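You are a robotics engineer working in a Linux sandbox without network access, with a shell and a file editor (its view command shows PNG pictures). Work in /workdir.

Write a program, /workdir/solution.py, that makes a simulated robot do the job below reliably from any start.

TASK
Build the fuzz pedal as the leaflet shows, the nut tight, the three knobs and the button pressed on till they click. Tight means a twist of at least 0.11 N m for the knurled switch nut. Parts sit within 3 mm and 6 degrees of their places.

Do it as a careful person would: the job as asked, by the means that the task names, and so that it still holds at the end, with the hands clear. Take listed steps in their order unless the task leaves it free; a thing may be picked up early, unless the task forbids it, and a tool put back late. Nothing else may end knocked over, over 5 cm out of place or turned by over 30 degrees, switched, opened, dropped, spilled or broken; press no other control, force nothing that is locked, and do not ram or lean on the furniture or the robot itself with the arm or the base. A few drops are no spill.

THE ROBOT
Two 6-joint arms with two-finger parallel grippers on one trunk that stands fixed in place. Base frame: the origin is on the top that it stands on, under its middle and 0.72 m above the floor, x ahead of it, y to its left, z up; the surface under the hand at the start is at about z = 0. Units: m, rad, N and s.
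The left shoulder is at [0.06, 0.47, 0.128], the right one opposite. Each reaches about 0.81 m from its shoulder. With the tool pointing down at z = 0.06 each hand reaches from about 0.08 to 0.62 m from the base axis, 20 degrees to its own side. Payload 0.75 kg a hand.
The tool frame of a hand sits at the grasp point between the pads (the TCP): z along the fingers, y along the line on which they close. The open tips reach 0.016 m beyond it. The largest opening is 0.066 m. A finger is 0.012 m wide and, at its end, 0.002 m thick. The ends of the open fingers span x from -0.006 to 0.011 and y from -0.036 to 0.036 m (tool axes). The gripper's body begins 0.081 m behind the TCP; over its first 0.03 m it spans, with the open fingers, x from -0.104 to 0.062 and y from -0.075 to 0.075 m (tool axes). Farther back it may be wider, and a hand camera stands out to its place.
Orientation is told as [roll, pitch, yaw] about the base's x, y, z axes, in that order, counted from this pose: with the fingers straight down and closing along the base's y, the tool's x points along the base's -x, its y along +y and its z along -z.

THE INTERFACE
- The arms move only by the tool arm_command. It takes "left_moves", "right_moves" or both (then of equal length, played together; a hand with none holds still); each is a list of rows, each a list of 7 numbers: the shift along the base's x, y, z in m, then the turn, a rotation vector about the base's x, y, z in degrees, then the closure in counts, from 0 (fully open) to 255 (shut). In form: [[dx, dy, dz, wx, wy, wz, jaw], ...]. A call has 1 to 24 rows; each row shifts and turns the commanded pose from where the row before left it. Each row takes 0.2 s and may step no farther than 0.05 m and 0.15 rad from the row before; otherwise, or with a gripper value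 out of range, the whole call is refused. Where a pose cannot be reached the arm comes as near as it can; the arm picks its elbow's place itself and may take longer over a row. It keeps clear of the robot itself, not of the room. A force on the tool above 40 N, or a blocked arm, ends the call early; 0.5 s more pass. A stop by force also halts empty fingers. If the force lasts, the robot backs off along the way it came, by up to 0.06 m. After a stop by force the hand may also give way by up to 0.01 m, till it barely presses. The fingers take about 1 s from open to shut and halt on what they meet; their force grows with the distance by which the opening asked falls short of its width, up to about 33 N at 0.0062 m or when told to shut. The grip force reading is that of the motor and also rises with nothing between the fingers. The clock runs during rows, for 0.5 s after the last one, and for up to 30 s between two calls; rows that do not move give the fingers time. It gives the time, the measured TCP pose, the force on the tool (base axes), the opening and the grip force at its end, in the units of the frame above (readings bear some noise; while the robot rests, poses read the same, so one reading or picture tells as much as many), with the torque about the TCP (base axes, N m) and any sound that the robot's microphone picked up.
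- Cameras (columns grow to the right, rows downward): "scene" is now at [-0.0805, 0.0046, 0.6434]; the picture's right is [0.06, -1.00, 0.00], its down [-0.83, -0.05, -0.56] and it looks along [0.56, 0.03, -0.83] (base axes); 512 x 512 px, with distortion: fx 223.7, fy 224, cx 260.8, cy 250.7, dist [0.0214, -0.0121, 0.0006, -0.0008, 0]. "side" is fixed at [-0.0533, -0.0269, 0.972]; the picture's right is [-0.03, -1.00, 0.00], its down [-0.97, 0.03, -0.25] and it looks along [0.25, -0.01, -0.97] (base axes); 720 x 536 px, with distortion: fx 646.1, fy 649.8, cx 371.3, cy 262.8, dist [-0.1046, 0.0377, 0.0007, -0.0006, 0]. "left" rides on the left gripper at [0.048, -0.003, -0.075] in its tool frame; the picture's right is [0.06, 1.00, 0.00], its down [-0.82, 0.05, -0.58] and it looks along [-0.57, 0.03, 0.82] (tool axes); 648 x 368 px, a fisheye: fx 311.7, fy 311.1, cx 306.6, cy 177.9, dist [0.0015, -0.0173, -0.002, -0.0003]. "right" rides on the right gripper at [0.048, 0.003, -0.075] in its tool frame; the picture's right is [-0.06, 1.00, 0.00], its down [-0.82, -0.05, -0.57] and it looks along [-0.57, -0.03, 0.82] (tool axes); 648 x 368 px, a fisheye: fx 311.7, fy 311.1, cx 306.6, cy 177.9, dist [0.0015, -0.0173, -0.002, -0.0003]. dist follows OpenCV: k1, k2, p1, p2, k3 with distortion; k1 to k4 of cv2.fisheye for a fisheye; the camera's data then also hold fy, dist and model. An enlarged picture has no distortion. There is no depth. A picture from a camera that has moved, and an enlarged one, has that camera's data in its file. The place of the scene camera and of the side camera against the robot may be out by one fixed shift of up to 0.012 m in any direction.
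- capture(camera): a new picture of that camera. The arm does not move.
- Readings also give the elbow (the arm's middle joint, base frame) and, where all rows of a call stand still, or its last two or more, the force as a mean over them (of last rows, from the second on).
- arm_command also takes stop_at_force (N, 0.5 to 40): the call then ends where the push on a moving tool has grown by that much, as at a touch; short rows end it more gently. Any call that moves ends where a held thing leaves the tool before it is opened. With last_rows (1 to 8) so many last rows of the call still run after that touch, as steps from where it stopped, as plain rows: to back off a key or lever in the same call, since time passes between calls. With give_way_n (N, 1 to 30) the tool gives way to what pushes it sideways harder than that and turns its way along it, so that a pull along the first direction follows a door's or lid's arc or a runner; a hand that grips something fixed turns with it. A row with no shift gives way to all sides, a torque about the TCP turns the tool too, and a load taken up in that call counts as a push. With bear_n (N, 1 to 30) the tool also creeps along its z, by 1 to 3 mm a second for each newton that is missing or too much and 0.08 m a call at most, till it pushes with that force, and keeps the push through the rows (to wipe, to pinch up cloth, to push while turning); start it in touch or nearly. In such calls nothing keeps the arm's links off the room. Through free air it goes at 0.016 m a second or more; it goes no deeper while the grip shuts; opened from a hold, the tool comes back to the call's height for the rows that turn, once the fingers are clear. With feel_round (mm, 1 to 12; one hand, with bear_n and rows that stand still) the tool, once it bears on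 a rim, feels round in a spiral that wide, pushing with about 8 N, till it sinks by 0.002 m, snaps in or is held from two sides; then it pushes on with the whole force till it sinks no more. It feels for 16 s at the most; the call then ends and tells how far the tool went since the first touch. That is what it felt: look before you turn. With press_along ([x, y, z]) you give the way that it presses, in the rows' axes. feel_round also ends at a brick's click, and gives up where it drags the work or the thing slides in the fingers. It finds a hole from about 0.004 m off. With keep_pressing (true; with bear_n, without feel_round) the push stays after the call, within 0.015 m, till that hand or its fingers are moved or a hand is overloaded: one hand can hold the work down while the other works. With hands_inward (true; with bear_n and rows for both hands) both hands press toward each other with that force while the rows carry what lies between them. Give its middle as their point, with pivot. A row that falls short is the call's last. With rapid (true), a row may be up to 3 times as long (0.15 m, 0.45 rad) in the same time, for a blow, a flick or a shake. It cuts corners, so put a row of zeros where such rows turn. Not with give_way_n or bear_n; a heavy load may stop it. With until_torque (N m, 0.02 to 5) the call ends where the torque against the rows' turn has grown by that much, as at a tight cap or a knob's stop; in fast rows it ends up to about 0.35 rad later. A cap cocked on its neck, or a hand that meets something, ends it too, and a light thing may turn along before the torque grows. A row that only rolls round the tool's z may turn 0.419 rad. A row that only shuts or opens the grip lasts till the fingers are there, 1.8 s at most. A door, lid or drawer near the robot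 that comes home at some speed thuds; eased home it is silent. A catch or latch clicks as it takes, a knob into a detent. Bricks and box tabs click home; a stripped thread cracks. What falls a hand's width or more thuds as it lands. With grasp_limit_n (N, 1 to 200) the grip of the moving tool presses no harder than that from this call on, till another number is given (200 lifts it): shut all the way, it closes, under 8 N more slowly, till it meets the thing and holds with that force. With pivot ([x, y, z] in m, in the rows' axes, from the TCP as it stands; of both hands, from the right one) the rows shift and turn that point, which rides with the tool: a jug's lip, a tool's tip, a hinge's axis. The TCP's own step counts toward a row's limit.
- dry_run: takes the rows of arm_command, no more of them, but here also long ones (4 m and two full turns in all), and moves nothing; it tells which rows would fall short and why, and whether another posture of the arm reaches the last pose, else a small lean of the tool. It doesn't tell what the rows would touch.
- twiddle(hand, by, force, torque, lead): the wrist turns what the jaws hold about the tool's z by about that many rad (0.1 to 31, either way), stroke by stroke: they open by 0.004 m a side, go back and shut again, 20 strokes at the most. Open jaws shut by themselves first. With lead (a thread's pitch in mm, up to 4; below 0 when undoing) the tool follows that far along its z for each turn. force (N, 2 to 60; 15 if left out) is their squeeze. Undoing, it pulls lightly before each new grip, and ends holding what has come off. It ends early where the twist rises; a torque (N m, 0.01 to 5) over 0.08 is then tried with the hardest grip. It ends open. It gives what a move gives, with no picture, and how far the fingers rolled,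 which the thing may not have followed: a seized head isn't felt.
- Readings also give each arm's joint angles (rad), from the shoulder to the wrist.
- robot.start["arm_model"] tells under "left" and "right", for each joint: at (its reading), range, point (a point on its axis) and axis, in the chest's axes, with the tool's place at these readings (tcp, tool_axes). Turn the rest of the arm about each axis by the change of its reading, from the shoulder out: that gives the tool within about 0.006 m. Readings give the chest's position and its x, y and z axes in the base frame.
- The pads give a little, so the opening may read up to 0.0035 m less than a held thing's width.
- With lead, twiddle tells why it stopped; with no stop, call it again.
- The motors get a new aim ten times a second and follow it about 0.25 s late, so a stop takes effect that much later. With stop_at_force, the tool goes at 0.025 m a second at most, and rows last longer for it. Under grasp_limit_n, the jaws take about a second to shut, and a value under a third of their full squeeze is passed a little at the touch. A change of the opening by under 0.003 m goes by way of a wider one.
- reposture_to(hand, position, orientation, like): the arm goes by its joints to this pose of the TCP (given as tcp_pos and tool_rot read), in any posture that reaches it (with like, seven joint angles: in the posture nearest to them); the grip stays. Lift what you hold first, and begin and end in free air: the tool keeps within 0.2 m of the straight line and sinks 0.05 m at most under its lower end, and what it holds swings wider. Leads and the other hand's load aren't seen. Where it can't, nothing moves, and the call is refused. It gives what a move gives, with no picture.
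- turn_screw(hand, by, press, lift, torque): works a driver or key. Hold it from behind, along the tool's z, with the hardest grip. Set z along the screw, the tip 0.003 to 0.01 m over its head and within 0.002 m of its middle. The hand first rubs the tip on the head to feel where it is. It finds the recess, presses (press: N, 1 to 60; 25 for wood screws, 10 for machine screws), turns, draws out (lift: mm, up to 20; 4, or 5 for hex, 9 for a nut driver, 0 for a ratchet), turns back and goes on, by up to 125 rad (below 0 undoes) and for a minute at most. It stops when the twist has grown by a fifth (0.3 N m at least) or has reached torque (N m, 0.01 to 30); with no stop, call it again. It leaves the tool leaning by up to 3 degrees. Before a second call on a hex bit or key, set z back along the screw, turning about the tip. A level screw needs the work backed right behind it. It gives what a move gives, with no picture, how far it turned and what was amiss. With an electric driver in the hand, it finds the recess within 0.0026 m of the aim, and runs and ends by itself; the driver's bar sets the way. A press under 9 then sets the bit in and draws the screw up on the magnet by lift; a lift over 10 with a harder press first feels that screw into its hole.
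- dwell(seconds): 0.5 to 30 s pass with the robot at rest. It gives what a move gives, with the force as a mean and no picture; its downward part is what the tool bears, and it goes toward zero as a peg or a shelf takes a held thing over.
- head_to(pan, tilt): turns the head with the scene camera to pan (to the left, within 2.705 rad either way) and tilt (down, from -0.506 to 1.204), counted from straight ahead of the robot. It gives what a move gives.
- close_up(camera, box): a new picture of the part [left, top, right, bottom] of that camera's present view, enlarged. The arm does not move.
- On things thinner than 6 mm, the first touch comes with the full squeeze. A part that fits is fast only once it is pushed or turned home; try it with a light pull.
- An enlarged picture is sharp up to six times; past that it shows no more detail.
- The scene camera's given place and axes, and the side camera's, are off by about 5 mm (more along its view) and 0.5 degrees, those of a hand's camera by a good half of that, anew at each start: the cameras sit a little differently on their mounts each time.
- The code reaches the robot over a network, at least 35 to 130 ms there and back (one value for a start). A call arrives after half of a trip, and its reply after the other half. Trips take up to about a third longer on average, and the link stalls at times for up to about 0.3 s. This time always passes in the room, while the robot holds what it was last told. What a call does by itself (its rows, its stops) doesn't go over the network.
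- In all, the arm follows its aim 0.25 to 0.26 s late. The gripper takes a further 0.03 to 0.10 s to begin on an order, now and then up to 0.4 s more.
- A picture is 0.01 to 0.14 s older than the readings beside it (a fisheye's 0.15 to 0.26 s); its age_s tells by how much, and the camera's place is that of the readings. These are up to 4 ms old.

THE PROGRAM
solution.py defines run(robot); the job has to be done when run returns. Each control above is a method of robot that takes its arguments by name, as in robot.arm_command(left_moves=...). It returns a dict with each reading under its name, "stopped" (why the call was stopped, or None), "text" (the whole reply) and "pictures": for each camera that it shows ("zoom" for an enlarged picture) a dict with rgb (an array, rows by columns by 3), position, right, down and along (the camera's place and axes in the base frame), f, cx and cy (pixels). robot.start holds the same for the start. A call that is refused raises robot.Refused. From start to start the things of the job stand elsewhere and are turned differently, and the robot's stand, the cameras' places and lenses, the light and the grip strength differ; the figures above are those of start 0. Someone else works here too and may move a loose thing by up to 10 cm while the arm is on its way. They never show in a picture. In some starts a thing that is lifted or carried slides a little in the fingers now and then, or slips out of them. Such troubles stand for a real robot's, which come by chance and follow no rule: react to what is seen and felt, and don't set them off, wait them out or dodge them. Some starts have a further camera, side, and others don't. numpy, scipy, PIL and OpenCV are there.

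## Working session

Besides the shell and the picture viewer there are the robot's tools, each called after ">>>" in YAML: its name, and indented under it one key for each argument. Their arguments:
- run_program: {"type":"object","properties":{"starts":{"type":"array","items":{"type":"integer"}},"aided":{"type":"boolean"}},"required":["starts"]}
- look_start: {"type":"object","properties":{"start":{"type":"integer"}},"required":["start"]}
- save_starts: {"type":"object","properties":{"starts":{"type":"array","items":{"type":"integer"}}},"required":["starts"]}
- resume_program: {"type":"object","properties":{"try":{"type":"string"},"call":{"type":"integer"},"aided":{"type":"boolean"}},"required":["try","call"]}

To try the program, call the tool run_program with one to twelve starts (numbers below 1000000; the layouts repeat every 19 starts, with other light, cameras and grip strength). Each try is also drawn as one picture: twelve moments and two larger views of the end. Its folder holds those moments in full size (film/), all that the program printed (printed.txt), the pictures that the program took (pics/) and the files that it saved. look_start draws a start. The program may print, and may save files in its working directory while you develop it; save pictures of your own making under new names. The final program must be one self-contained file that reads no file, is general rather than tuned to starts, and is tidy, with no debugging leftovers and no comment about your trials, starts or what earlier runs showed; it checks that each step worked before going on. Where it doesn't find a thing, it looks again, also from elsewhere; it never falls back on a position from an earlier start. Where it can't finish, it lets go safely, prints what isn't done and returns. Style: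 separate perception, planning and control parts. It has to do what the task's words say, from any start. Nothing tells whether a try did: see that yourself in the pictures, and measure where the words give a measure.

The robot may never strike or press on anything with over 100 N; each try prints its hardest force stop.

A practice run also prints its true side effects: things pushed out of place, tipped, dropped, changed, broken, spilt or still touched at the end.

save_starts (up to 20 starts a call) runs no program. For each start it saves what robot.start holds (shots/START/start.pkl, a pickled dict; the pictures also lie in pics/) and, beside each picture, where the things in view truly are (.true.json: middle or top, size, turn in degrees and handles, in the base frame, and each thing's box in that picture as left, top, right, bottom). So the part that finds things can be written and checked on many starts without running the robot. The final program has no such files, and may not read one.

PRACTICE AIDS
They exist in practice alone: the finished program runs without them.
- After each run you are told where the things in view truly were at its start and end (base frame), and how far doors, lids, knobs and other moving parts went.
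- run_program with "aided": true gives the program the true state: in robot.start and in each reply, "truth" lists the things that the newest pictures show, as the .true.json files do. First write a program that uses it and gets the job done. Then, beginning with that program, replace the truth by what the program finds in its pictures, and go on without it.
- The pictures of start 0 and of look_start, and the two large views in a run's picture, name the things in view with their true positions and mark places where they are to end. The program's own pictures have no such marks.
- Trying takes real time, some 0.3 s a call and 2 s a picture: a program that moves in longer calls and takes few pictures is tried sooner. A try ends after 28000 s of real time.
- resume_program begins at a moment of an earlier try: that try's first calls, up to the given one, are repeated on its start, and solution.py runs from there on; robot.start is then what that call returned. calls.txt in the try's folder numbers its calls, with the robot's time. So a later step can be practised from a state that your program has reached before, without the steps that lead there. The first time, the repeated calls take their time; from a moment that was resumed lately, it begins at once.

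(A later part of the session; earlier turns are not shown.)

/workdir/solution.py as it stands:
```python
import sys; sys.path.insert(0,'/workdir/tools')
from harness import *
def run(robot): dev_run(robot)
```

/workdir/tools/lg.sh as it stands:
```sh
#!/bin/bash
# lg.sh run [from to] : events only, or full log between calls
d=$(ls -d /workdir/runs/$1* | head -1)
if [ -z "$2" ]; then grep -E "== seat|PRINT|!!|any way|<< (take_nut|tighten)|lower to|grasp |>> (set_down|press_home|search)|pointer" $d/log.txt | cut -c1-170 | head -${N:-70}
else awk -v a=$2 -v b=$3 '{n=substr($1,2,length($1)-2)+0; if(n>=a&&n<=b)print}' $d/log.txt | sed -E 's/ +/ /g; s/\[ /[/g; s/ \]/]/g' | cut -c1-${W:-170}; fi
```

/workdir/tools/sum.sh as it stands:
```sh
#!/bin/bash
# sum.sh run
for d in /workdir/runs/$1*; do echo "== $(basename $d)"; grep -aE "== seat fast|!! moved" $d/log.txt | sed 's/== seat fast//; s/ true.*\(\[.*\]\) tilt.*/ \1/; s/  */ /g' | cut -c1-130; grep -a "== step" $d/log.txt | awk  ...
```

>>> run_program:
  starts: [32,36,33,34,31,25]
  aided: true

```text
start 32: the program ran to its end; ended at 873 s after 621 calls; force stops 0; side effects: none; picture: runs/037_start32/film.png
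truly, at the start (base frame, m): pedal base middle [0.389, -0.106, 0.029], turned -169.0 degrees; block battery middle [0.093, 0.039, 0.009], turned 11.0 degrees; circuit board middle [0.333, 0.199, 0.025], turned 100.0 degrees; pedal shell middle [0.2, 0.36, 0.022], turned 178.0 degrees; nylon washer middle [0.21, -0.07, 0.017], turned -90.0 degrees; knurled switch nut middle [0.309, 0.077, 0.004], turned -133.0 degrees; footswitch button middle [0.073, 0.099, 0.006], turned -158.0 degrees; blue pedal knob middle [0.123, 0.161, 0.008], turned 29.0 degrees; red pedal knob middle [0.301, -0.258, 0.008], turned -31.0 degrees; cream pedal knob middle [0.256, 0.078, 0.008], turned 91.0 degrees; boom microphone middle [0.43, -0.12, 0.287], turned 90.0 degrees; knob board middle [0.24, -0.125, 0.008], turned -90.0 degrees; pedal leaflet middle [0.554, 0.03, 0.133], turned -90.0 degrees; case board middle [0.255, 0.28, 0.008], turned -90.0 degrees; pickup leaflet middle [0.554, 0.455, 0.133], turned -90.0 degrees
truly, at the end (base frame, m): pedal base middle [0.202, 0.016, 0.029], turned 90.0 degrees; block battery middle [0.211, 0.016, 0.014], turned 90.0 degrees; circuit board middle [0.172, 0.017, 0.028], turned 88.0 degrees; pedal shell middle [0.202, 0.017, 0.019], turned 87.0 degrees; nylon washer middle [0.24, 0.015, 0.035], turned 21.0 degrees; knurled switch nut middle [0.241, 0.016, 0.04], turned 83.0 degrees; footswitch button middle [0.241, 0.016, 0.056], turned 156.0 degrees; blue pedal knob middle [0.186, 0.017, 0.043], turned 88.0 degrees; red pedal knob middle [0.161, 0.002, 0.043], turned 86.0 degrees; cream pedal knob middle [0.162, 0.034, 0.043], turned 89.0 degrees; case board middle [0.255, 0.281, 0.008], turned -90.0 degrees; pickup leaflet middle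 [0.554, 0.455, 0.133], turned -90.0 degrees; boom microphone middle [0.43, -0.12, 0.287], turned 90.0 degrees; knob board middle [0.24, -0.125, 0.008], turned -90.0 degrees
[155] the left hand was out of reach
[621] the pedal is built
calls 621 t 873 real 1389

start 36: the program ran to its end; ended at 881 s after 630 calls; force stops 0; side effects: none; picture: runs/037_start36/film.png
truly, at the start (base frame, m): pedal base middle [0.155, -0.031, 0.029], turned 171.0 degrees; block battery middle [0.295, -0.105, 0.009], turned 177.0 degrees; circuit board middle [0.28, 0.096, 0.028], turned 77.0 degrees; pedal shell middle [0.118, 0.24, 0.021], turned 7.0 degrees; nylon washer middle [0.16, -0.17, 0.017], turned -90.0 degrees; knurled switch nut middle [0.236, 0.022, 0.004], turned -139.0 degrees; footswitch button middle [0.361, -0.12, 0.006], turned 122.0 degrees; blue pedal knob middle [0.171, -0.303, 0.016], turned 24.0 degrees; red pedal knob middle [0.371, -0.236, 0.008], turned 15.0 degrees; cream pedal knob middle [0.105, -0.27, 0.008], turned 28.0 degrees; boom microphone middle [0.38, -0.22, 0.287], turned 90.0 degrees; pedal leaflet middle [0.504, -0.07, 0.133], turned -90.0 degrees; case board middle [0.211, 0.179, 0.008], turned -89.0 degrees; knob board middle [0.19, -0.225, 0.008], turned -90.0 degrees; pickup leaflet middle [0.504, 0.355, 0.133], turned -90.0 degrees
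truly, at the end (base frame, m): pedal base middle [0.164, 0.004, 0.029], turned 172.0 degrees; block battery middle [0.165, 0.013, 0.014], turned 173.0 degrees; circuit board middle [0.16, -0.026, 0.028], turned 172.0 degrees; pedal shell middle [0.164, 0.004, 0.019], turned 171.0 degrees; nylon washer middle [0.17, 0.042, 0.035], turned 24.0 degrees; knurled switch nut middle [0.169, 0.042, 0.04], turned 143.0 degrees; footswitch button middle [0.169, 0.042, 0.056], turned -143.0 degrees; blue pedal knob middle [0.162, -0.012, 0.043], turned 172.0 degrees; red pedal knob middle [0.174, -0.039, 0.043], turned 172.0 degrees; cream pedal knob middle [0.143, -0.034, 0.043], turned 172.0 degrees; boom microphone middle [0.38, -0.22, 0.287], turned 90.0 degrees; pickup leaflet middle [0.504, 0.355, 0.133], turned -90.0 degrees; knob board middle [0.19, -0.225, 0.008], turned -90.0 degrees; case board middle [0.211, 0.179, 0.008], turned -89.0 degrees; pedal leaflet middle [0.504, -0.07, 0.133], turned -90.0 degrees
[141] the circuit board does not sit right; taking it up again
[630] the pedal is built
calls 630 t 881 real 1393

start 33: the program ran to its end; ended at 840 s after 621 calls; force stops 0; side effects: none; picture: runs/037_start33/film.png
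truly, at the start (base frame, m): pedal base middle [0.14, 0.016, 0.029], turned 93.0 degrees; block battery middle [0.351, 0.147, 0.009], turned -118.0 degrees; circuit board middle [0.325, -0.066, 0.017], turned -62.0 degrees; pedal shell middle [0.132, 0.202, 0.022], turned -23.0 degrees; nylon washer middle [0.15, -0.12, 0.017], turned -86.0 degrees; knurled switch nut middle [0.292, -0.214, 0.004], turned 29.0 degrees; footswitch button middle [0.141, -0.191, 0.014], turned 42.0 degrees; blue pedal knob middle [0.086, -0.053, 0.008], turned -82.0 degrees; red pedal knob middle [0.223, 0.099, 0.008], turned 120.0 degrees; cream pedal knob middle [0.114, -0.288, 0.008], turned 163.0 degrees; boom microphone middle [0.38, -0.17, 0.287], turned 90.0 degrees; pedal leaflet middle [0.504, -0.02, 0.133], turned -90.0 degrees; case board middle [0.205, 0.23, 0.008], turned -90.0 degrees; knob board middle [0.183, -0.173, 0.008], turned -86.0 degrees; pickup leaflet middle [0.504, 0.405, 0.133], turned -90.0 degrees
truly, at the end (base frame, m): pedal base middle [0.199, -0.005, 0.029], turned 114.0 degrees; block battery middle [0.208, -0.002, 0.014], turned 114.0 degrees; circuit board middle [0.171, -0.016, 0.028], turned 113.0 degrees; pedal shell middle [0.199, -0.004, 0.019], turned 112.0 degrees; nylon washer middle [0.235, 0.01, 0.035], turned 48.0 degrees; knurled switch nut middle [0.235, 0.011, 0.04], turned 22.0 degrees; footswitch button middle [0.235, 0.011, 0.056], turned 94.0 degrees; blue pedal knob middle [0.184, -0.011, 0.043], turned 113.0 degrees; red pedal knob middle [0.168, -0.035, 0.043], turned 113.0 degrees; cream pedal knob middle [0.156, -0.005, 0.043], turned 113.0 degrees; pickup leaflet middle [0.504, 0.405, 0.133], turned -90.0 degrees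; case board middle [0.205, 0.23, 0.008], turned -90.0 degrees; boom microphone middle [0.38, -0.17, 0.287], turned 90.0 degrees; knob board middle [0.183, -0.173, 0.008], turned -86.0 degrees
[95] the right hand was stopped in row 7 (right hand): the held thing left the tool
[96] the circuit board has left the fingers
[621] the pedal is built
calls 621 t 840 real 1435

start 34: the program ran to its end; ended at 828 s after 621 calls; force stops 0; side effects: none; picture: runs/037_start34/film.png
truly, at the start (base frame, m): pedal base middle [0.342, -0.034, 0.029], turned -94.0 degrees; block battery middle [0.17, -0.107, 0.009], turned -126.0 degrees; circuit board middle [0.255, -0.187, 0.031], turned 164.0 degrees; pedal shell middle [0.422, 0.207, 0.02], turned 74.0 degrees; nylon washer middle [0.263, -0.161, 0.017], turned -88.0 degrees; knurled switch nut middle [0.323, -0.343, 0.004], turned 16.0 degrees; footswitch button middle [0.271, -0.368, 0.006], turned -54.0 degrees; blue pedal knob middle [0.413, -0.132, 0.008], turned 14.0 degrees; red pedal knob middle [0.167, 0.018, 0.008], turned -145.0 degrees; cream pedal knob middle [0.069, -0.18, 0.008], turned 164.0 degrees; boom microphone middle [0.48, -0.22, 0.287], turned 90.0 degrees; pickup leaflet middle [0.604, 0.355, 0.133], turned -90.0 degrees; knob board middle [0.29, -0.225, 0.008], turned -90.0 degrees; case board middle [0.306, 0.218, 0.008], turned -107.0 degrees
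truly, at the end (base frame, m): pedal base middle [0.224, -0.032, 0.029], turned -67.0 degrees; block battery middle [0.215, -0.034, 0.014], turned -67.0 degrees; circuit board middle [0.252, -0.021, 0.028], turned -69.0 degrees; pedal shell middle [0.223, -0.033, 0.019], turned -69.0 degrees; nylon washer middle [0.187, -0.047, 0.035], turned -16.0 degrees; knurled switch nut middle [0.188, -0.047, 0.04], turned 24.0 degrees; footswitch button middle [0.188, -0.047, 0.056], turned 73.0 degrees; blue pedal knob middle [0.239, -0.026, 0.043], turned -68.0 degrees; red pedal knob middle [0.255, -0.002, 0.043], turned -70.0 degrees; cream pedal knob middle [0.267, -0.032, 0.043], turned -69.0 degrees; knob board middle [0.29, -0.225, 0.008], turned -90.0 degrees; case board middle [0.306, 0.218, 0.008], turned -107.0 degrees; boom microphone middle [0.48, -0.22, 0.287], turned 90.0 degrees; pickup leaflet middle [0.604, 0.355, 0.133], turned -90.0 degrees
[621] the pedal is built
calls 621 t 828 real 1396

start 31: the program ran to its end; ended at 695 s after 497 calls; force stops 0; side effects: none; picture: runs/037_start31/film.png
truly, at the start (base frame, m): pedal base middle [0.098, 0.104, 0.029], turned 115.0 degrees; block battery middle [0.31, -0.021, 0.009], turned -54.0 degrees; circuit board middle [0.167, -0.008, 0.017], turned 180.0 degrees; pedal shell middle [0.318, 0.334, 0.021], turned -66.0 degrees; nylon washer middle [0.16, -0.07, 0.017], turned -90.0 degrees; knurled switch nut middle [0.162, -0.27, 0.004], turned -133.0 degrees; footswitch button middle [0.307, -0.266, 0.006], turned -71.0 degrees; blue pedal knob middle [0.233, 0.034, 0.008], turned -97.0 degrees; red pedal knob middle [0.301, 0.121, 0.008], turned -46.0 degrees;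 cream pedal knob middle [0.198, 0.048, 0.008], turned 166.0 degrees; boom microphone middle [0.38, -0.12, 0.287], turned 90.0 degrees; pedal leaflet middle [0.504, 0.03, 0.133], turned -90.0 degrees; case board middle [0.215, 0.29, 0.008], turned -90.0 degrees; knob board middle [0.19, -0.125, 0.008], turned -90.0 degrees; pickup leaflet middle [0.504, 0.455, 0.133], turned -90.0 degrees
truly, at the end (base frame, m): pedal base middle [0.172, 0.115, 0.029], turned 127.0 degrees; block battery middle [0.18, 0.12, 0.014], turned 127.0 degrees; circuit board middle [0.148, 0.096, 0.028], turned 127.0 degrees; pedal shell middle [0.172, 0.116, 0.019], turned 127.0 degrees; nylon washer middle [0.203, 0.138, 0.035], turned 133.0 degrees; knurled switch nut middle [0.203, 0.138, 0.04], turned -98.0 degrees; footswitch button middle [0.307, -0.266, 0.006], turned -71.0 degrees; blue pedal knob middle [0.233, 0.034, 0.008], turned -97.0 degrees; red pedal knob middle [0.301, 0.121, 0.008], turned -46.0 degrees; cream pedal knob middle [0.198, 0.048, 0.008], turned 166.0 degrees; pickup leaflet middle [0.512, 0.472, 0.133], turned -90.0 degrees; case board middle [0.215, 0.29, 0.008], turned -90.0 degrees; boom microphone middle [0.38, -0.12, 0.286], turned 124.0 degrees; pedal leaflet middle [0.504, 0.03, 0.133], turned -90.0 degrees; knob board middle [0.19, -0.125, 0.008], turned -90.0 degrees
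[199] the washer does not sit right; taking it up again
[481] row 1 steps farther than a row can; nothing moved
[485] the left hand was out of reach
[488] the left hand has no free way
[490] the left hand has no free way
[492] the left hand has no free way
[494] the left hand has no free way
[496] the left hand has no free way
dev abort
calls 496 t 695 real 1186

start 25: the program ran to its end; ended at 410 s after 208 calls; force stops 0; side effects: none; picture: runs/037_start25/film.png
truly, at the start (base frame, m): pedal base middle [0.326, 0.065, 0.029], turned 138.0 degrees; block battery middle [0.131, 0.06, 0.009], turned 62.0 degrees; circuit board middle [0.304, 0.207, 0.025], turned -75.0 degrees; pedal shell middle [0.291, 0.361, 0.022], turned -26.0 degrees; nylon washer middle [0.26, -0.07, 0.017], turned -90.0 degrees; knurled switch nut middle [0.466, 0.084, 0.004], turned 133.0 degrees; footswitch button middle [0.433, -0.031, 0.006], turned -133.0 degrees; blue pedal knob middle [0.369, -0.029, 0.008], turned -40.0 degrees; red pedal knob middle [0.215, -0.264, 0.008], turned -27.0 degrees; cream pedal knob middle [0.397, -0.098, 0.008], turned 55.0 degrees; boom microphone middle [0.48, -0.12, 0.287], turned 90.0 degrees; knob board middle [0.29, -0.125, 0.008], turned -90.0 degrees; case board middle [0.353, 0.292, 0.008], turned -87.0 degrees; pedal leaflet middle [0.604, 0.03, 0.133], turned -90.0 degrees
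truly, at the end (base frame, m): pedal base middle [0.146, 0.064, 0.029], turned 86.0 degrees; block battery middle [0.172, -0.015, 0.009], turned -94.0 degrees; circuit board middle [0.304, 0.207, 0.025], turned -75.0 degrees; pedal shell middle [0.291, 0.361, 0.022], turned -26.0 degrees; nylon washer middle [0.26, -0.07, 0.017], turned -90.0 degrees; knurled switch nut middle [0.466, 0.084, 0.004], turned 133.0 degrees; footswitch button middle [0.433, -0.031, 0.006], turned -133.0 degrees; blue pedal knob middle [0.369, -0.029, 0.008], turned -40.0 degrees; red pedal knob middle [0.215, -0.264, 0.008], turned -27.0 degrees; cream pedal knob middle [0.397, -0.098, 0.008], turned 55.0 degrees; case board middle [0.353, 0.292, 0.008], turned -87.0 degrees; pickup leaflet middle [0.604, 0.455, 0.133], turned -90.0 degrees; knob board middle [0.29, -0.125, 0.008], turned -90.0 degrees; boom microphone middle [0.48, -0.12, 0.287], turned 90.0 degrees
[68] the pedal is not where it was seen
[121] the base is not where it was seen
[136] the base is not where it was seen
[151] the base is not where it was seen
[185] the base is nowhere to be seen
[204] the base is not where it was seen
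dev abort
calls 208 t 410 real 623
```

```bash
cd /workdir; tools/sum.sh 037; W=200 tools/lg.sh 037_start31 474 490 | grep -av survey | cut -c1-260
```

```text
== 037_start25
[17]bas [29]bas [43]bas [51]bat [63]bat [79]bat [91]bas [101]bas [113]bas [133]bas [148]bas [163]bas [197]bas 
== 037_start31
[4] !! moved boom microphone [0.38, -0.12, 0.287] 90.0 -> [0.38, -0.12, 0.286] 124.0
[424] True 2.1 bear 16 [ 0.5 -0.2 1.5 0. 0. -72. ]
[440] True 0.6 bear 16 [ -0.2 -0.2 1.5 0. 0. -103. ]
[467] True 2.1 bear 16 [ -0.3 0.4 0.5 0. 0. 135. ]
[481] !! moved pickup leaflet [0.504, 0.455, 0.133] -90.0 -> [0.512, 0.472, 0.133] -90.0
[17]bas [33]bas [46]bas [52]bat [65]bat [88]boa [98]boa [119]she [130]she [161]was [171]was [199]was [209]was [244]nut [256]nut [268]nut [279]nut [317]nut [473]red 
== 037_start32
[433] False 4.2 bear 16 [ -0.3 -0. 0.5 0. 0. 160. ]
[468] True 3.9 bear 16 [-1. -0.1 0.5 0. 0. 2. ]
[486] True 0.6 bear 16 [ 0. -0.1 0.5 0. 0. -7. ]
[17]bas [34]bas [46]bas [52]bat [64]bat [80]bat [90]bat [113]boa [123]boa [149]she [167]she [177]she [206]was [217]was [263]nut [274]nut [313]nut [492]red [504]red [527]cre [538]cre [557]blu [567]blu [586]but [598]but 
== 037_start33
[409] False 4.2 bear 16 [-0.7 -0.4 1.5 0. 0. 95. ]
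[434] True 2.1 bear 16 [ 0.2 -0.8 0.5 0. 0. -34. ]
[454] True 0.9 bear 16 [ -0. -0.4 0.5 0. 0. -69. ]
[474] True 0.9 bear 16 [ -0. -0.4 0.5 0. 0. -92. ]
[17]bas [29]bas [43]bas [49]bat [59]bat [80]boa [108]boa [118]boa [142]she [154]she [186]was [201]was [225]nut [237]nut [291]nut [480]red [491]red [514]cre [529]cre [550]blu [561]blu [582]but [594]but 
== 037_start34
[412] False 4.2 bear 16 [ -0.3 0.5 1.5 0. 0. -129. ]
[435] True 1.5 bear 16 [ 0.4 0.5 0.5 0. 0. 140. ]
[455] False 1.2 bear 16 [ -0.3 0. 0.5 0. 0. 104. ]
[475] False 0.9 bear 16 [-0.3 0. 0.5 0. 0. 90. ]
[13]bas [28]bas [44]bas [50]bat [61]bat [87]boa [97]boa [124]she [138]she [172]was [186]was [230]nut [242]nut [301]nut [481]red [492]red [517]cre [527]cre [549]blu [564]blu [583]but [597]but 
== 037_start36
[432] True 3.6 bear 16 [ 0.4 -0.1 1.5 0. 0. 167. ]
[456] True 1.8 bear 16 [ 0.1 -0.2 0.5 0. 0. 56. ]
[478] True 1.5 bear 16 [ -0.3 0.7 0.5 0. 0. -29. ]
[17]bas [32]bas [47]bas [53]bat [64]bat [76]bat [87]bat [107]boa [118]boa [141]boa [153]boa [177]she [187]she [220]was [231]was [271]nut [287]nut [319]nut [484]red [496]red [520]cre [536]cre [561]blu [572]blu [592]but [602]but 
[474] t=638 l 7 [105.1 -8.8 -7.4] p [313.8 118.9 90.4] F [-6.9, 10.0, -1.3] Tz -0.01 w 31.1 0.0 
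[474] >> recognise red
[475] fit red 0.74 63 chi 5 f1399 innov [3.2 -4.8 -2.6 -11.6 -7.7 -0.1] sd [5.6 4.4 4. 8. 8. 4.] 0.9s
[475] colour red red
[475] pointer [-0.97 0.99]
[475] << recognise True
[475] grasp red ('left', 'cost 1.7 open 31 z in part', array([0., 0., -1.]), 'cam side', array([0.1, -1.])) 1.1s
[476] t=643 l 12 [-8.3 6.2 -18.2] p [305.6 125.1 66.4] F [8.7, -11.2, -2.2] Tz 0.04 w 31.1 0.0 
[477] t=647 l 14 [-9.3 3.1 -22.2] p [295.8 128.9 43.8] F [7.3, -9.6, -3.0] Tz -0.06 w 31.1 0.0 
[478] fit red 0.31 44 chi 13 f1648 innov [-1.9 -0.1 3.5 0.9 1.3 3.6] sd [2.1 1.3 1.2 0.4 0.5 6.5] 0.3s
[478] >> recognise red
[479] fit red 0.31 45 chi 12 f1643 innov [-2. 0. 3.3 0.9 1.3 3.3] sd [2.1 1.3 1.2 0.4 0.5 6.5] 0.2s
[480] any way red 0.70 tilt 175 3.5s
[480] colour red red
[480] << recognise True
[481] !! moved pickup leaflet [0.504, 0.455, 0.133] -90.0 -> [0.512, 0.472, 0.133] -90.0
[481] t=655 l 13 [53.1 307.7 -56.8] p [371.3 396.7 20.1] F [15.7, -22.9, 20.6] Tz 0.23 w 31.6 1.8 
[481] push 23.0
[481] push 23.0
[481] !! trouble Refused('row 1 steps farther than a row can; nothing moved')
[481] PRINT row 1 steps farther than a row can; nothing moved
[481] >> recover
[482] t=656 l 2 [8.3 -3.7 3.3] p [371.7 397.7 20.6] F [3.0, -20.7, 26.1] Tz 0.47 w 32.9 5.4 
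[482] push 21.4
[483] t=656 l 1 [0. 0. 0.] p [373.7 401. 21.4] F [4.6, -20.0, 24.8] Tz 0.23 w 41.2 1.2 
[483] push 20.7
[484] t=659 l 8 [62.2 -41.7 89.1] p [413.8 389.9 78.2] F [1.4, 0.4, -6.2] Tz -0.06 w 40.3 0.1 
[485] t=660 l 13 [11.4 -83.9 282.3] p [419.5 388. 90.3] F [1.1, -3.4, -5.9] Tz -0.09 w 40.3 0.0 left hand out of reach, approached as far as the arm can: row 2 (row 2: the arm can't take that pose fro
[485] PRINT the left hand was out of reach
[485] >> recover
[486] t=661 l 2 [-2.3 13.1 -20.5] p [422.2 393.7 88.6] F [1.7, 1.5, 5.0] Tz 0.02 w 40.3 0.0 left hand out of reach, approached as far as the arm can: row 1 (row 1: the arm can't take that pose from th
[487] t=662 l 1 [0. 0. 0.] p [422. 393.8 88.2] F [0.9, 1.6, 5.2] Tz -0.06 w 48.9 0.0 
[488] t=665 l 8 [31.4 -20.1 83.4] p [452.9 373.7 160.6] F [1.5, -4.0, -9.2] Tz -0.22 w 48.9 0.2 
[488] PRINT the left hand has no free way
[488] >> recover
[489] t=672 l 2 [-1.4 3.7 -8.5] p [453.5 376.9 161.2] F [0.1, -3.7, -3.9] Tz -0.44 w 48.9 0.0 
[490] t=673 l 1 [0. 0. 0.] p [453.7 377.5 160.9] F [-0.5, -5.9, -2.7] Tz -0.32 w 56.8 0.0 
[490] PRINT the left hand has no free way
[490] >> recover
```

```bash
cd /workdir; W=200 tools/lg.sh 037_start25 58 208 | grep -aE "fit|grasp|any|trouble|step|survey|>>" | cut -c1-200 | head -70; ls runs/037_start25/ov | tr '\n' ' '
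```

```text
[60] fit battery 0.81 134 chi 0 f954 innov [-0.2 -0.4 0.3 -0.2 0.1 -0.] sd [1.4 1.2 1.1 1.5 1.6 1.5] 0.2s
[63] == step battery t=105
[63] >> deliver battery
[64] fit battery 0.79 132 chi 0 f969 innov [0.1 0.5 0.2 0.2 0.2 0.] sd [1.3 1.2 1.2 3.4 3.4 3.4] 0.2s
[64] >> insert battery
[66] fit base 0.35 58 chi 48 f840 innov [32.7 0.7 1.9 -0.3 -0.2 3.2] sd [5. 5.7 1.3 0.4 0.4 2.2] 0.3s
[67] fit base 0.34 62 chi 21 f750 innov [33. 0.8 1.9 -0.2 -0.2 3.3] sd [7.7 8.2 1.3 0.4 0.4 6.3] 0.7s
[68] fit base 0.36 62 chi 27 f809 innov [31. 1.4 5.7 0. -1.6 3.3] sd [6.3 6.9 4.2 4. 4. 4.5] 0.5s
[68] !! trouble Trouble('the pedal is not where it was seen')
[68] >> recover
[79] survey base [25 16 0] battery [0 13 -1] board [29 20 -4] shell [31 28 -3] washer [21 12 0] nut [30 15 0] red [18 10 0] cream [24 11 0] blue [25 13 0] button [27 12 -1] 7.6s
[79] == step battery t=118
[79] >> deliver battery
[80] fit battery 0.79 131 chi 8 f1050 innov [-0.2 -0.2 -1.7 -1.4 0.9 0.2] sd [0.5 0.5 0.6 1.5 1.5 1.5] 0.1s
[80] >> set_down battery
[83] fit battery 0.81 117 chi 30 f1062 innov [0.4 -0.6 -3.1 -2.6 2.3 -0.3] sd [0.5 0.5 0.6 1.5 1.5 1.5] 0.2s
[90] >> recognise battery
[91] fit battery 0.83 140 chi 0 f1179 innov [-0.3 0.1 -1.4 1.4 1.1 0.3] sd [2.6 2.1 2.4 5. 5. 5.] 0.4s
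[91] fit battery 0.61 103 chi 1282 f1179 innov [-0.8 0.6 2.7 1. -4.1 -179.4] sd [2.6 2.1 2.4 5. 5. 5.] 0.2s
[91] == step base t=151
[91] >> prepare_base
[91] >> pick base
[91] grasp base ('left', 'cost 6.2 open 32 z in part', array([0., 0., -1.]), 'cam side', array([-0., 1.])) 0.2s
[92] >> recognise base
[93] fit base 0.77 324 chi 2 f586 innov [2.7 3.7 0.7 -0.2 0.2 4.6] sd [5. 6.1 4.2 1.1 1.1 4.2] 0.6s
[93] fit base 0.44 182 chi 1769 f586 innov [4.2 -16. 0.2 -0.8 -1.6 -175.2] sd [5. 6.1 4.2 1.1 1.1 4.2] 0.6s
[93] grasp base ('left', 'cost 6.1 open 32 z in part', array([0., 0., -1.]), 'cam side', array([-0.1, 1.])) 0.1s
[95] fit base 0.75 297 chi 0 f677 innov [0.3 -0.3 0.3 -0.2 -0.1 0.1] sd [1.5 1.2 1. 0.3 0.4 0.3] 0.3s
[98] fit base 0.71 228 chi 1 f541 innov [0.6 -0.3 0.4 -0. -0.2 0.1] sd [1.5 1.1 1.2 1.5 1.5 1.5] 0.4s
[101] == step base t=176
[101] >> deliver base
[102] fit base 0.62 180 chi 0 f548 innov [0.2 0.2 0.1 -0.1 0.2 0.1] sd [1.3 1.3 1.2 3.4 3.4 3.4] 1.1s
[102] >> set_down base
[104] fit base 0.63 181 chi 0 f564 innov [0.1 0. 0. 0. -0.4 -0.1] sd [0.5 0.5 0.6 1.5 1.5 1.5] 0.7s
[112] >> recognise base
[113] fit base 0.77 294 chi 0 f582 innov [-0.4 0.3 -0.8 -0.2 -0.2 0.3] sd [2.6 2.2 2.3 5. 5. 5.] 0.4s
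[113] fit base 0.30 114 chi 1288 f582 innov [-0.6 -0.1 -1.1 -0.6 -1.3 179.9] sd [2.6 2.2 2.3 5. 5. 5.] 0.4s
[113] == step base t=192
[113] >> prepare_base
[115] fit base 0.76 313 chi 2 f822 innov [0.3 -0.5 -1.1 0.3 0.1 -0.] sd [1.9 1. 1.2 0.2 0.4 0.4] 0.1s
[118] fit right 0.97 136 chi 1 f511 innov [-0. -0.1 -0.1 -0.1 -0.1 -0.2] sd [0. 0.1 0.1 0.2 0.2 0.1] 0.1s
[119] fit base 0.14 57 chi 67 f630 innov [-13.2 18.1 -13.9 -0.2 1.6 8.6] sd [4.8 5.6 2.2 0.5 0.6 1.9] 0.3s
[119] >> recognise base
[120] fit base 0.14 57 chi 66 f630 innov [-13.3 18.1 -13.6 -0.2 1.8 8.8] sd [4.8 5.6 2.2 0.5 0.6 1.9] 0.4s
[120] fit base 0.18 72 chi 9620 f630 innov [-18.4 2.7 -11.2 2.3 -1.8 177.1] sd [4.8 5.6 2.2 0.5 0.6 1.9] 0.4s
[121] any way base 0.25 tilt 17 2.3s
[121] !! trouble Trouble('the base is not where it was seen')
[121] >> recover
[133] survey base [20 16 0] battery [28 13 -2] board [28 20 -4] shell [30 28 -3] washer [21 12 0] nut [28 16 0] red [17 11 0] cream [23 11 0] blue [24 13 0] button [25 13 -1] 9.9s
[133] == step base t=220
[133] >> prepare_base
[134] >> recognise base
[135] fit base 0.22 91 chi 52 f581 innov [-31.1 9.4 -7.5 -2.6 -3.7 0.2] sd [6.4 7.3 4.6 1.2 1.2 4.3] 0.5s
[135] fit base 0.45 170 chi 1875 f581 innov [-38.5 21. 9.7 -4.2 0.8 -179.1] sd [6.4 7.3 4.6 1.2 1.2 4.3] 0.3s
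[136] any way base 0.24 tilt 20 4.0s
[136] !! trouble Trouble('the base is not where it was seen')
[136] >> recover
[148] survey base [-111 -67 0] battery [28 13 -2] board [28 20 -4] shell [30 28 -3] washer [21 12 0] nut [28 16 0] red [17 11 0] cream [23 11 0] blue [24 13 0] button [25 13 -1] 13.3s
[148] == step base t=256
[148] >> prepare_base
[148] >> pick base
[148] grasp base None 1.3s
[149] >> recognise base
[150] fit base 0.06 25 chi 20 f601 innov [19.4 0.3 15.2 0.9 0.3 -1.7] sd [7. 6.4 5. 1.4 1.4 4.3] 0.3s
[150] fit base 0.06 24 chi 1739 f601 innov [19.3 -4.9 12.3 12.7 -0.3 176.5] sd [7. 6.4 5. 1.4 1.4 4.3] 0.2s
[151] any way base 0.10 tilt 13 1.6s
[151] !! trouble Trouble('the base is not where it was seen')
[151] >> recover
[163] survey base MISSING battery [28 13 -2] board [28 20 -4] shell [30 28 -3] washer [21 12 0] nut [28 16 0] red [17 11 0] cream [23 11 0] blue [24 13 0] button [25 13 -1] 11.4s
[163] == step base t=295
017map.jpg 019.jpg 020.jpg 022.jpg 023.jpg 026.jpg 030.jpg 032.jpg 043.jpg 045.jpg 048.jpg 049.jpg 050.jpg 051w.jpg 054.jpg 056.jpg 060.jpg 064.jpg 066.jpg 067.jpg 068.jpg 079map.jpg 080.jpg 083.jpg 091.jpg 093.jpg 095.jpg 098.jpg 102.jpg 104.jpg 113.jpg 115.jpg 118.jpg 119.jpg 120.jpg 121w.jpg 133map.jpg 135.jpg 136w.jpg 148map.jpg 150.jpg 151w.jpg 163map.jpg 165map.jpg 167map.jpg 169map.jpg 171map.jpg 173map.jpg 177map.jpg 179map.jpg 181map.jpg 183map.jpg 185map.jpg 197map.jpg 199.jpg 202.jpg 203.jpg 204w.jpg 
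```

```bash
cd /workdir; ls; wc -l src/*; cat tools/sol.sh build.sh; cat src/00_head.py src/10_geometry.py
```

```text
__pycache__
build.sh
lib.py
pics
runs
shots
solution.py
src
start0
tools
v
    25 src/00_head.py
    94 src/10_geometry.py
   130 src/20_shape.py
   218 src/25_parts.py
   236 src/30_fit.py
   115 src/35_belief.py
   259 src/40_survey.py
   189 src/45_eyes.py
    90 src/50_kinematics.py
   148 src/55_room.py
   124 src/60_grasps.py
   240 src/70_arm.py
   580 src/80_steps.py
  2448 total
#!/bin/bash
# sol.sh [run call]
cd /workdir; ./build.sh || exit 1
r=""; [ -n "$1" ] && r=", resume=('$(basename $(ls -d runs/$1* | head -1))', $2)"
printf "import sys; sys.path.insert(0,'/workdir/tools')\nfrom harness import *\ndef run(robot): dev_run(robot$r)\n" > solution.py
#!/bin/bash
cd /workdir; cat src/*.py > lib.py; python3 -c "import lib" && if [ "$1" = s ]; then cp lib.py solution.py; fi
"""Assemble the fuzz pedal: battery, circuit board, shell, washer, nut, three knobs, button.

The file has four parts: geometry helpers, perception (part models, edge fitting, the search of
the table, the estimate of where everything truly is), planning (kinematics, clearance, choice
of grasps) and control (arm servo, picking, fitting, the job itself).
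Poses are 4x4 matrices; lengths are in metres unless a name or docstring says millimetres.
"""
import contextlib
import copy
import functools
import itertools
from dataclasses import dataclass, field

import cv2
import numpy as np
from scipy.linalg import block_diag
from scipy.spatial import ConvexHull
from scipy.spatial.transform import Rotation

MM = 1e-3
DEG = np.pi / 180
EX, EY, EZ = np.eye(3)
HANDS = ("left", "right")


# ======================================================================================
# Geometry
# ======================================================================================

def rot(vector):
    return cv2.Rodrigues(np.asarray(vector, float))[0]


def rotvec(matrix):
    return cv2.Rodrigues(np.array(matrix, float))[0][:, 0]


def pose(position=(0, 0, 0), rotation=np.eye(3)):
    out = np.eye(4)
    out[:3, :3], out[:3, 3] = rotation, position
    return out


def inverse(frame):
    return pose(-frame[:3, :3].T @ frame[:3, 3], frame[:3, :3].T)


def apply(frame, points):
    return np.asarray(points, float) @ frame[:3, :3].T + frame[:3, 3]


def nudged(frame, step):
    """The frame shifted by step[:3] and turned by step[3:], both in its own axes."""
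    return frame @ pose(step[:3], rot(step[3:]))


def offset(frame, other):
    """The step that `nudged` needs to bring `frame` to `other`."""
    between = inverse(frame) @ other
    return np.r_[between[:3, 3], rotvec(between[:3, :3])]


def shifted(frame, shift):
    """The frame moved along the outer axes."""
    return pose(frame[:3, 3] + shift, frame[:3, :3])


def spun(frame, turns):
    """The frame turned about its own z by each of these angles (degrees)."""
    return [frame @ pose(rotation=rot(turn * DEG * EZ)) for turn in turns]


def blend(first, second, share):
    turn = rotvec(second[:3, :3] @ first[:3, :3].T)
    return pose(first[:3, 3] + share * (second[:3, 3] - first[:3, 3]), rot(share * turn) @ first[:3, :3])


def skew(v):
    return np.array([[0, -v[2], v[1]], [v[2], 0, -v[0]], [-v[1], v[0], 0]])


def unit(vector):
    vector = np.asarray(vector, float)
    return vector / np.maximum(np.linalg.norm(vector, axis=-1, keepdims=True), 1e-12)


def wrap(angle):
    return (angle + np.pi) % (2 * np.pi) - np.pi


def yaw_of(frame):
    return np.arctan2(frame[1, 0] - frame[0, 1], frame[0, 0] + frame[1, 1])


def tilt_of(frame):
    return np.arccos(np.clip(frame[2, 2], -1, 1))


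def levelled(frame):
    """The frame laid flat on the table."""
    return pose((*frame[:2, 3], 0), rot(yaw_of(frame) * EZ))


def spread(shift, turn):
    """Covariance of a step with these standard deviations (a number or three for each)."""
    return np.diag(np.r_[np.broadcast_to(shift, 3), np.broadcast_to(turn, 3)] ** 2)


def sliding(amount):
    """Covariance of a slide over a level surface by about this many millimetres and degrees."""
    return spread(np.array([amount, amount, 0]) * MM, np.array([0, 0, amount]) * DEG)


def carried_over(between):
    """Matrix that turns a small step of a frame into the step of `frame @ between`."""
    back = between[:3, :3].T
    return np.block([[back, -back @ skew(between[:3, 3])], [np.zeros((3, 3)), back]])
```

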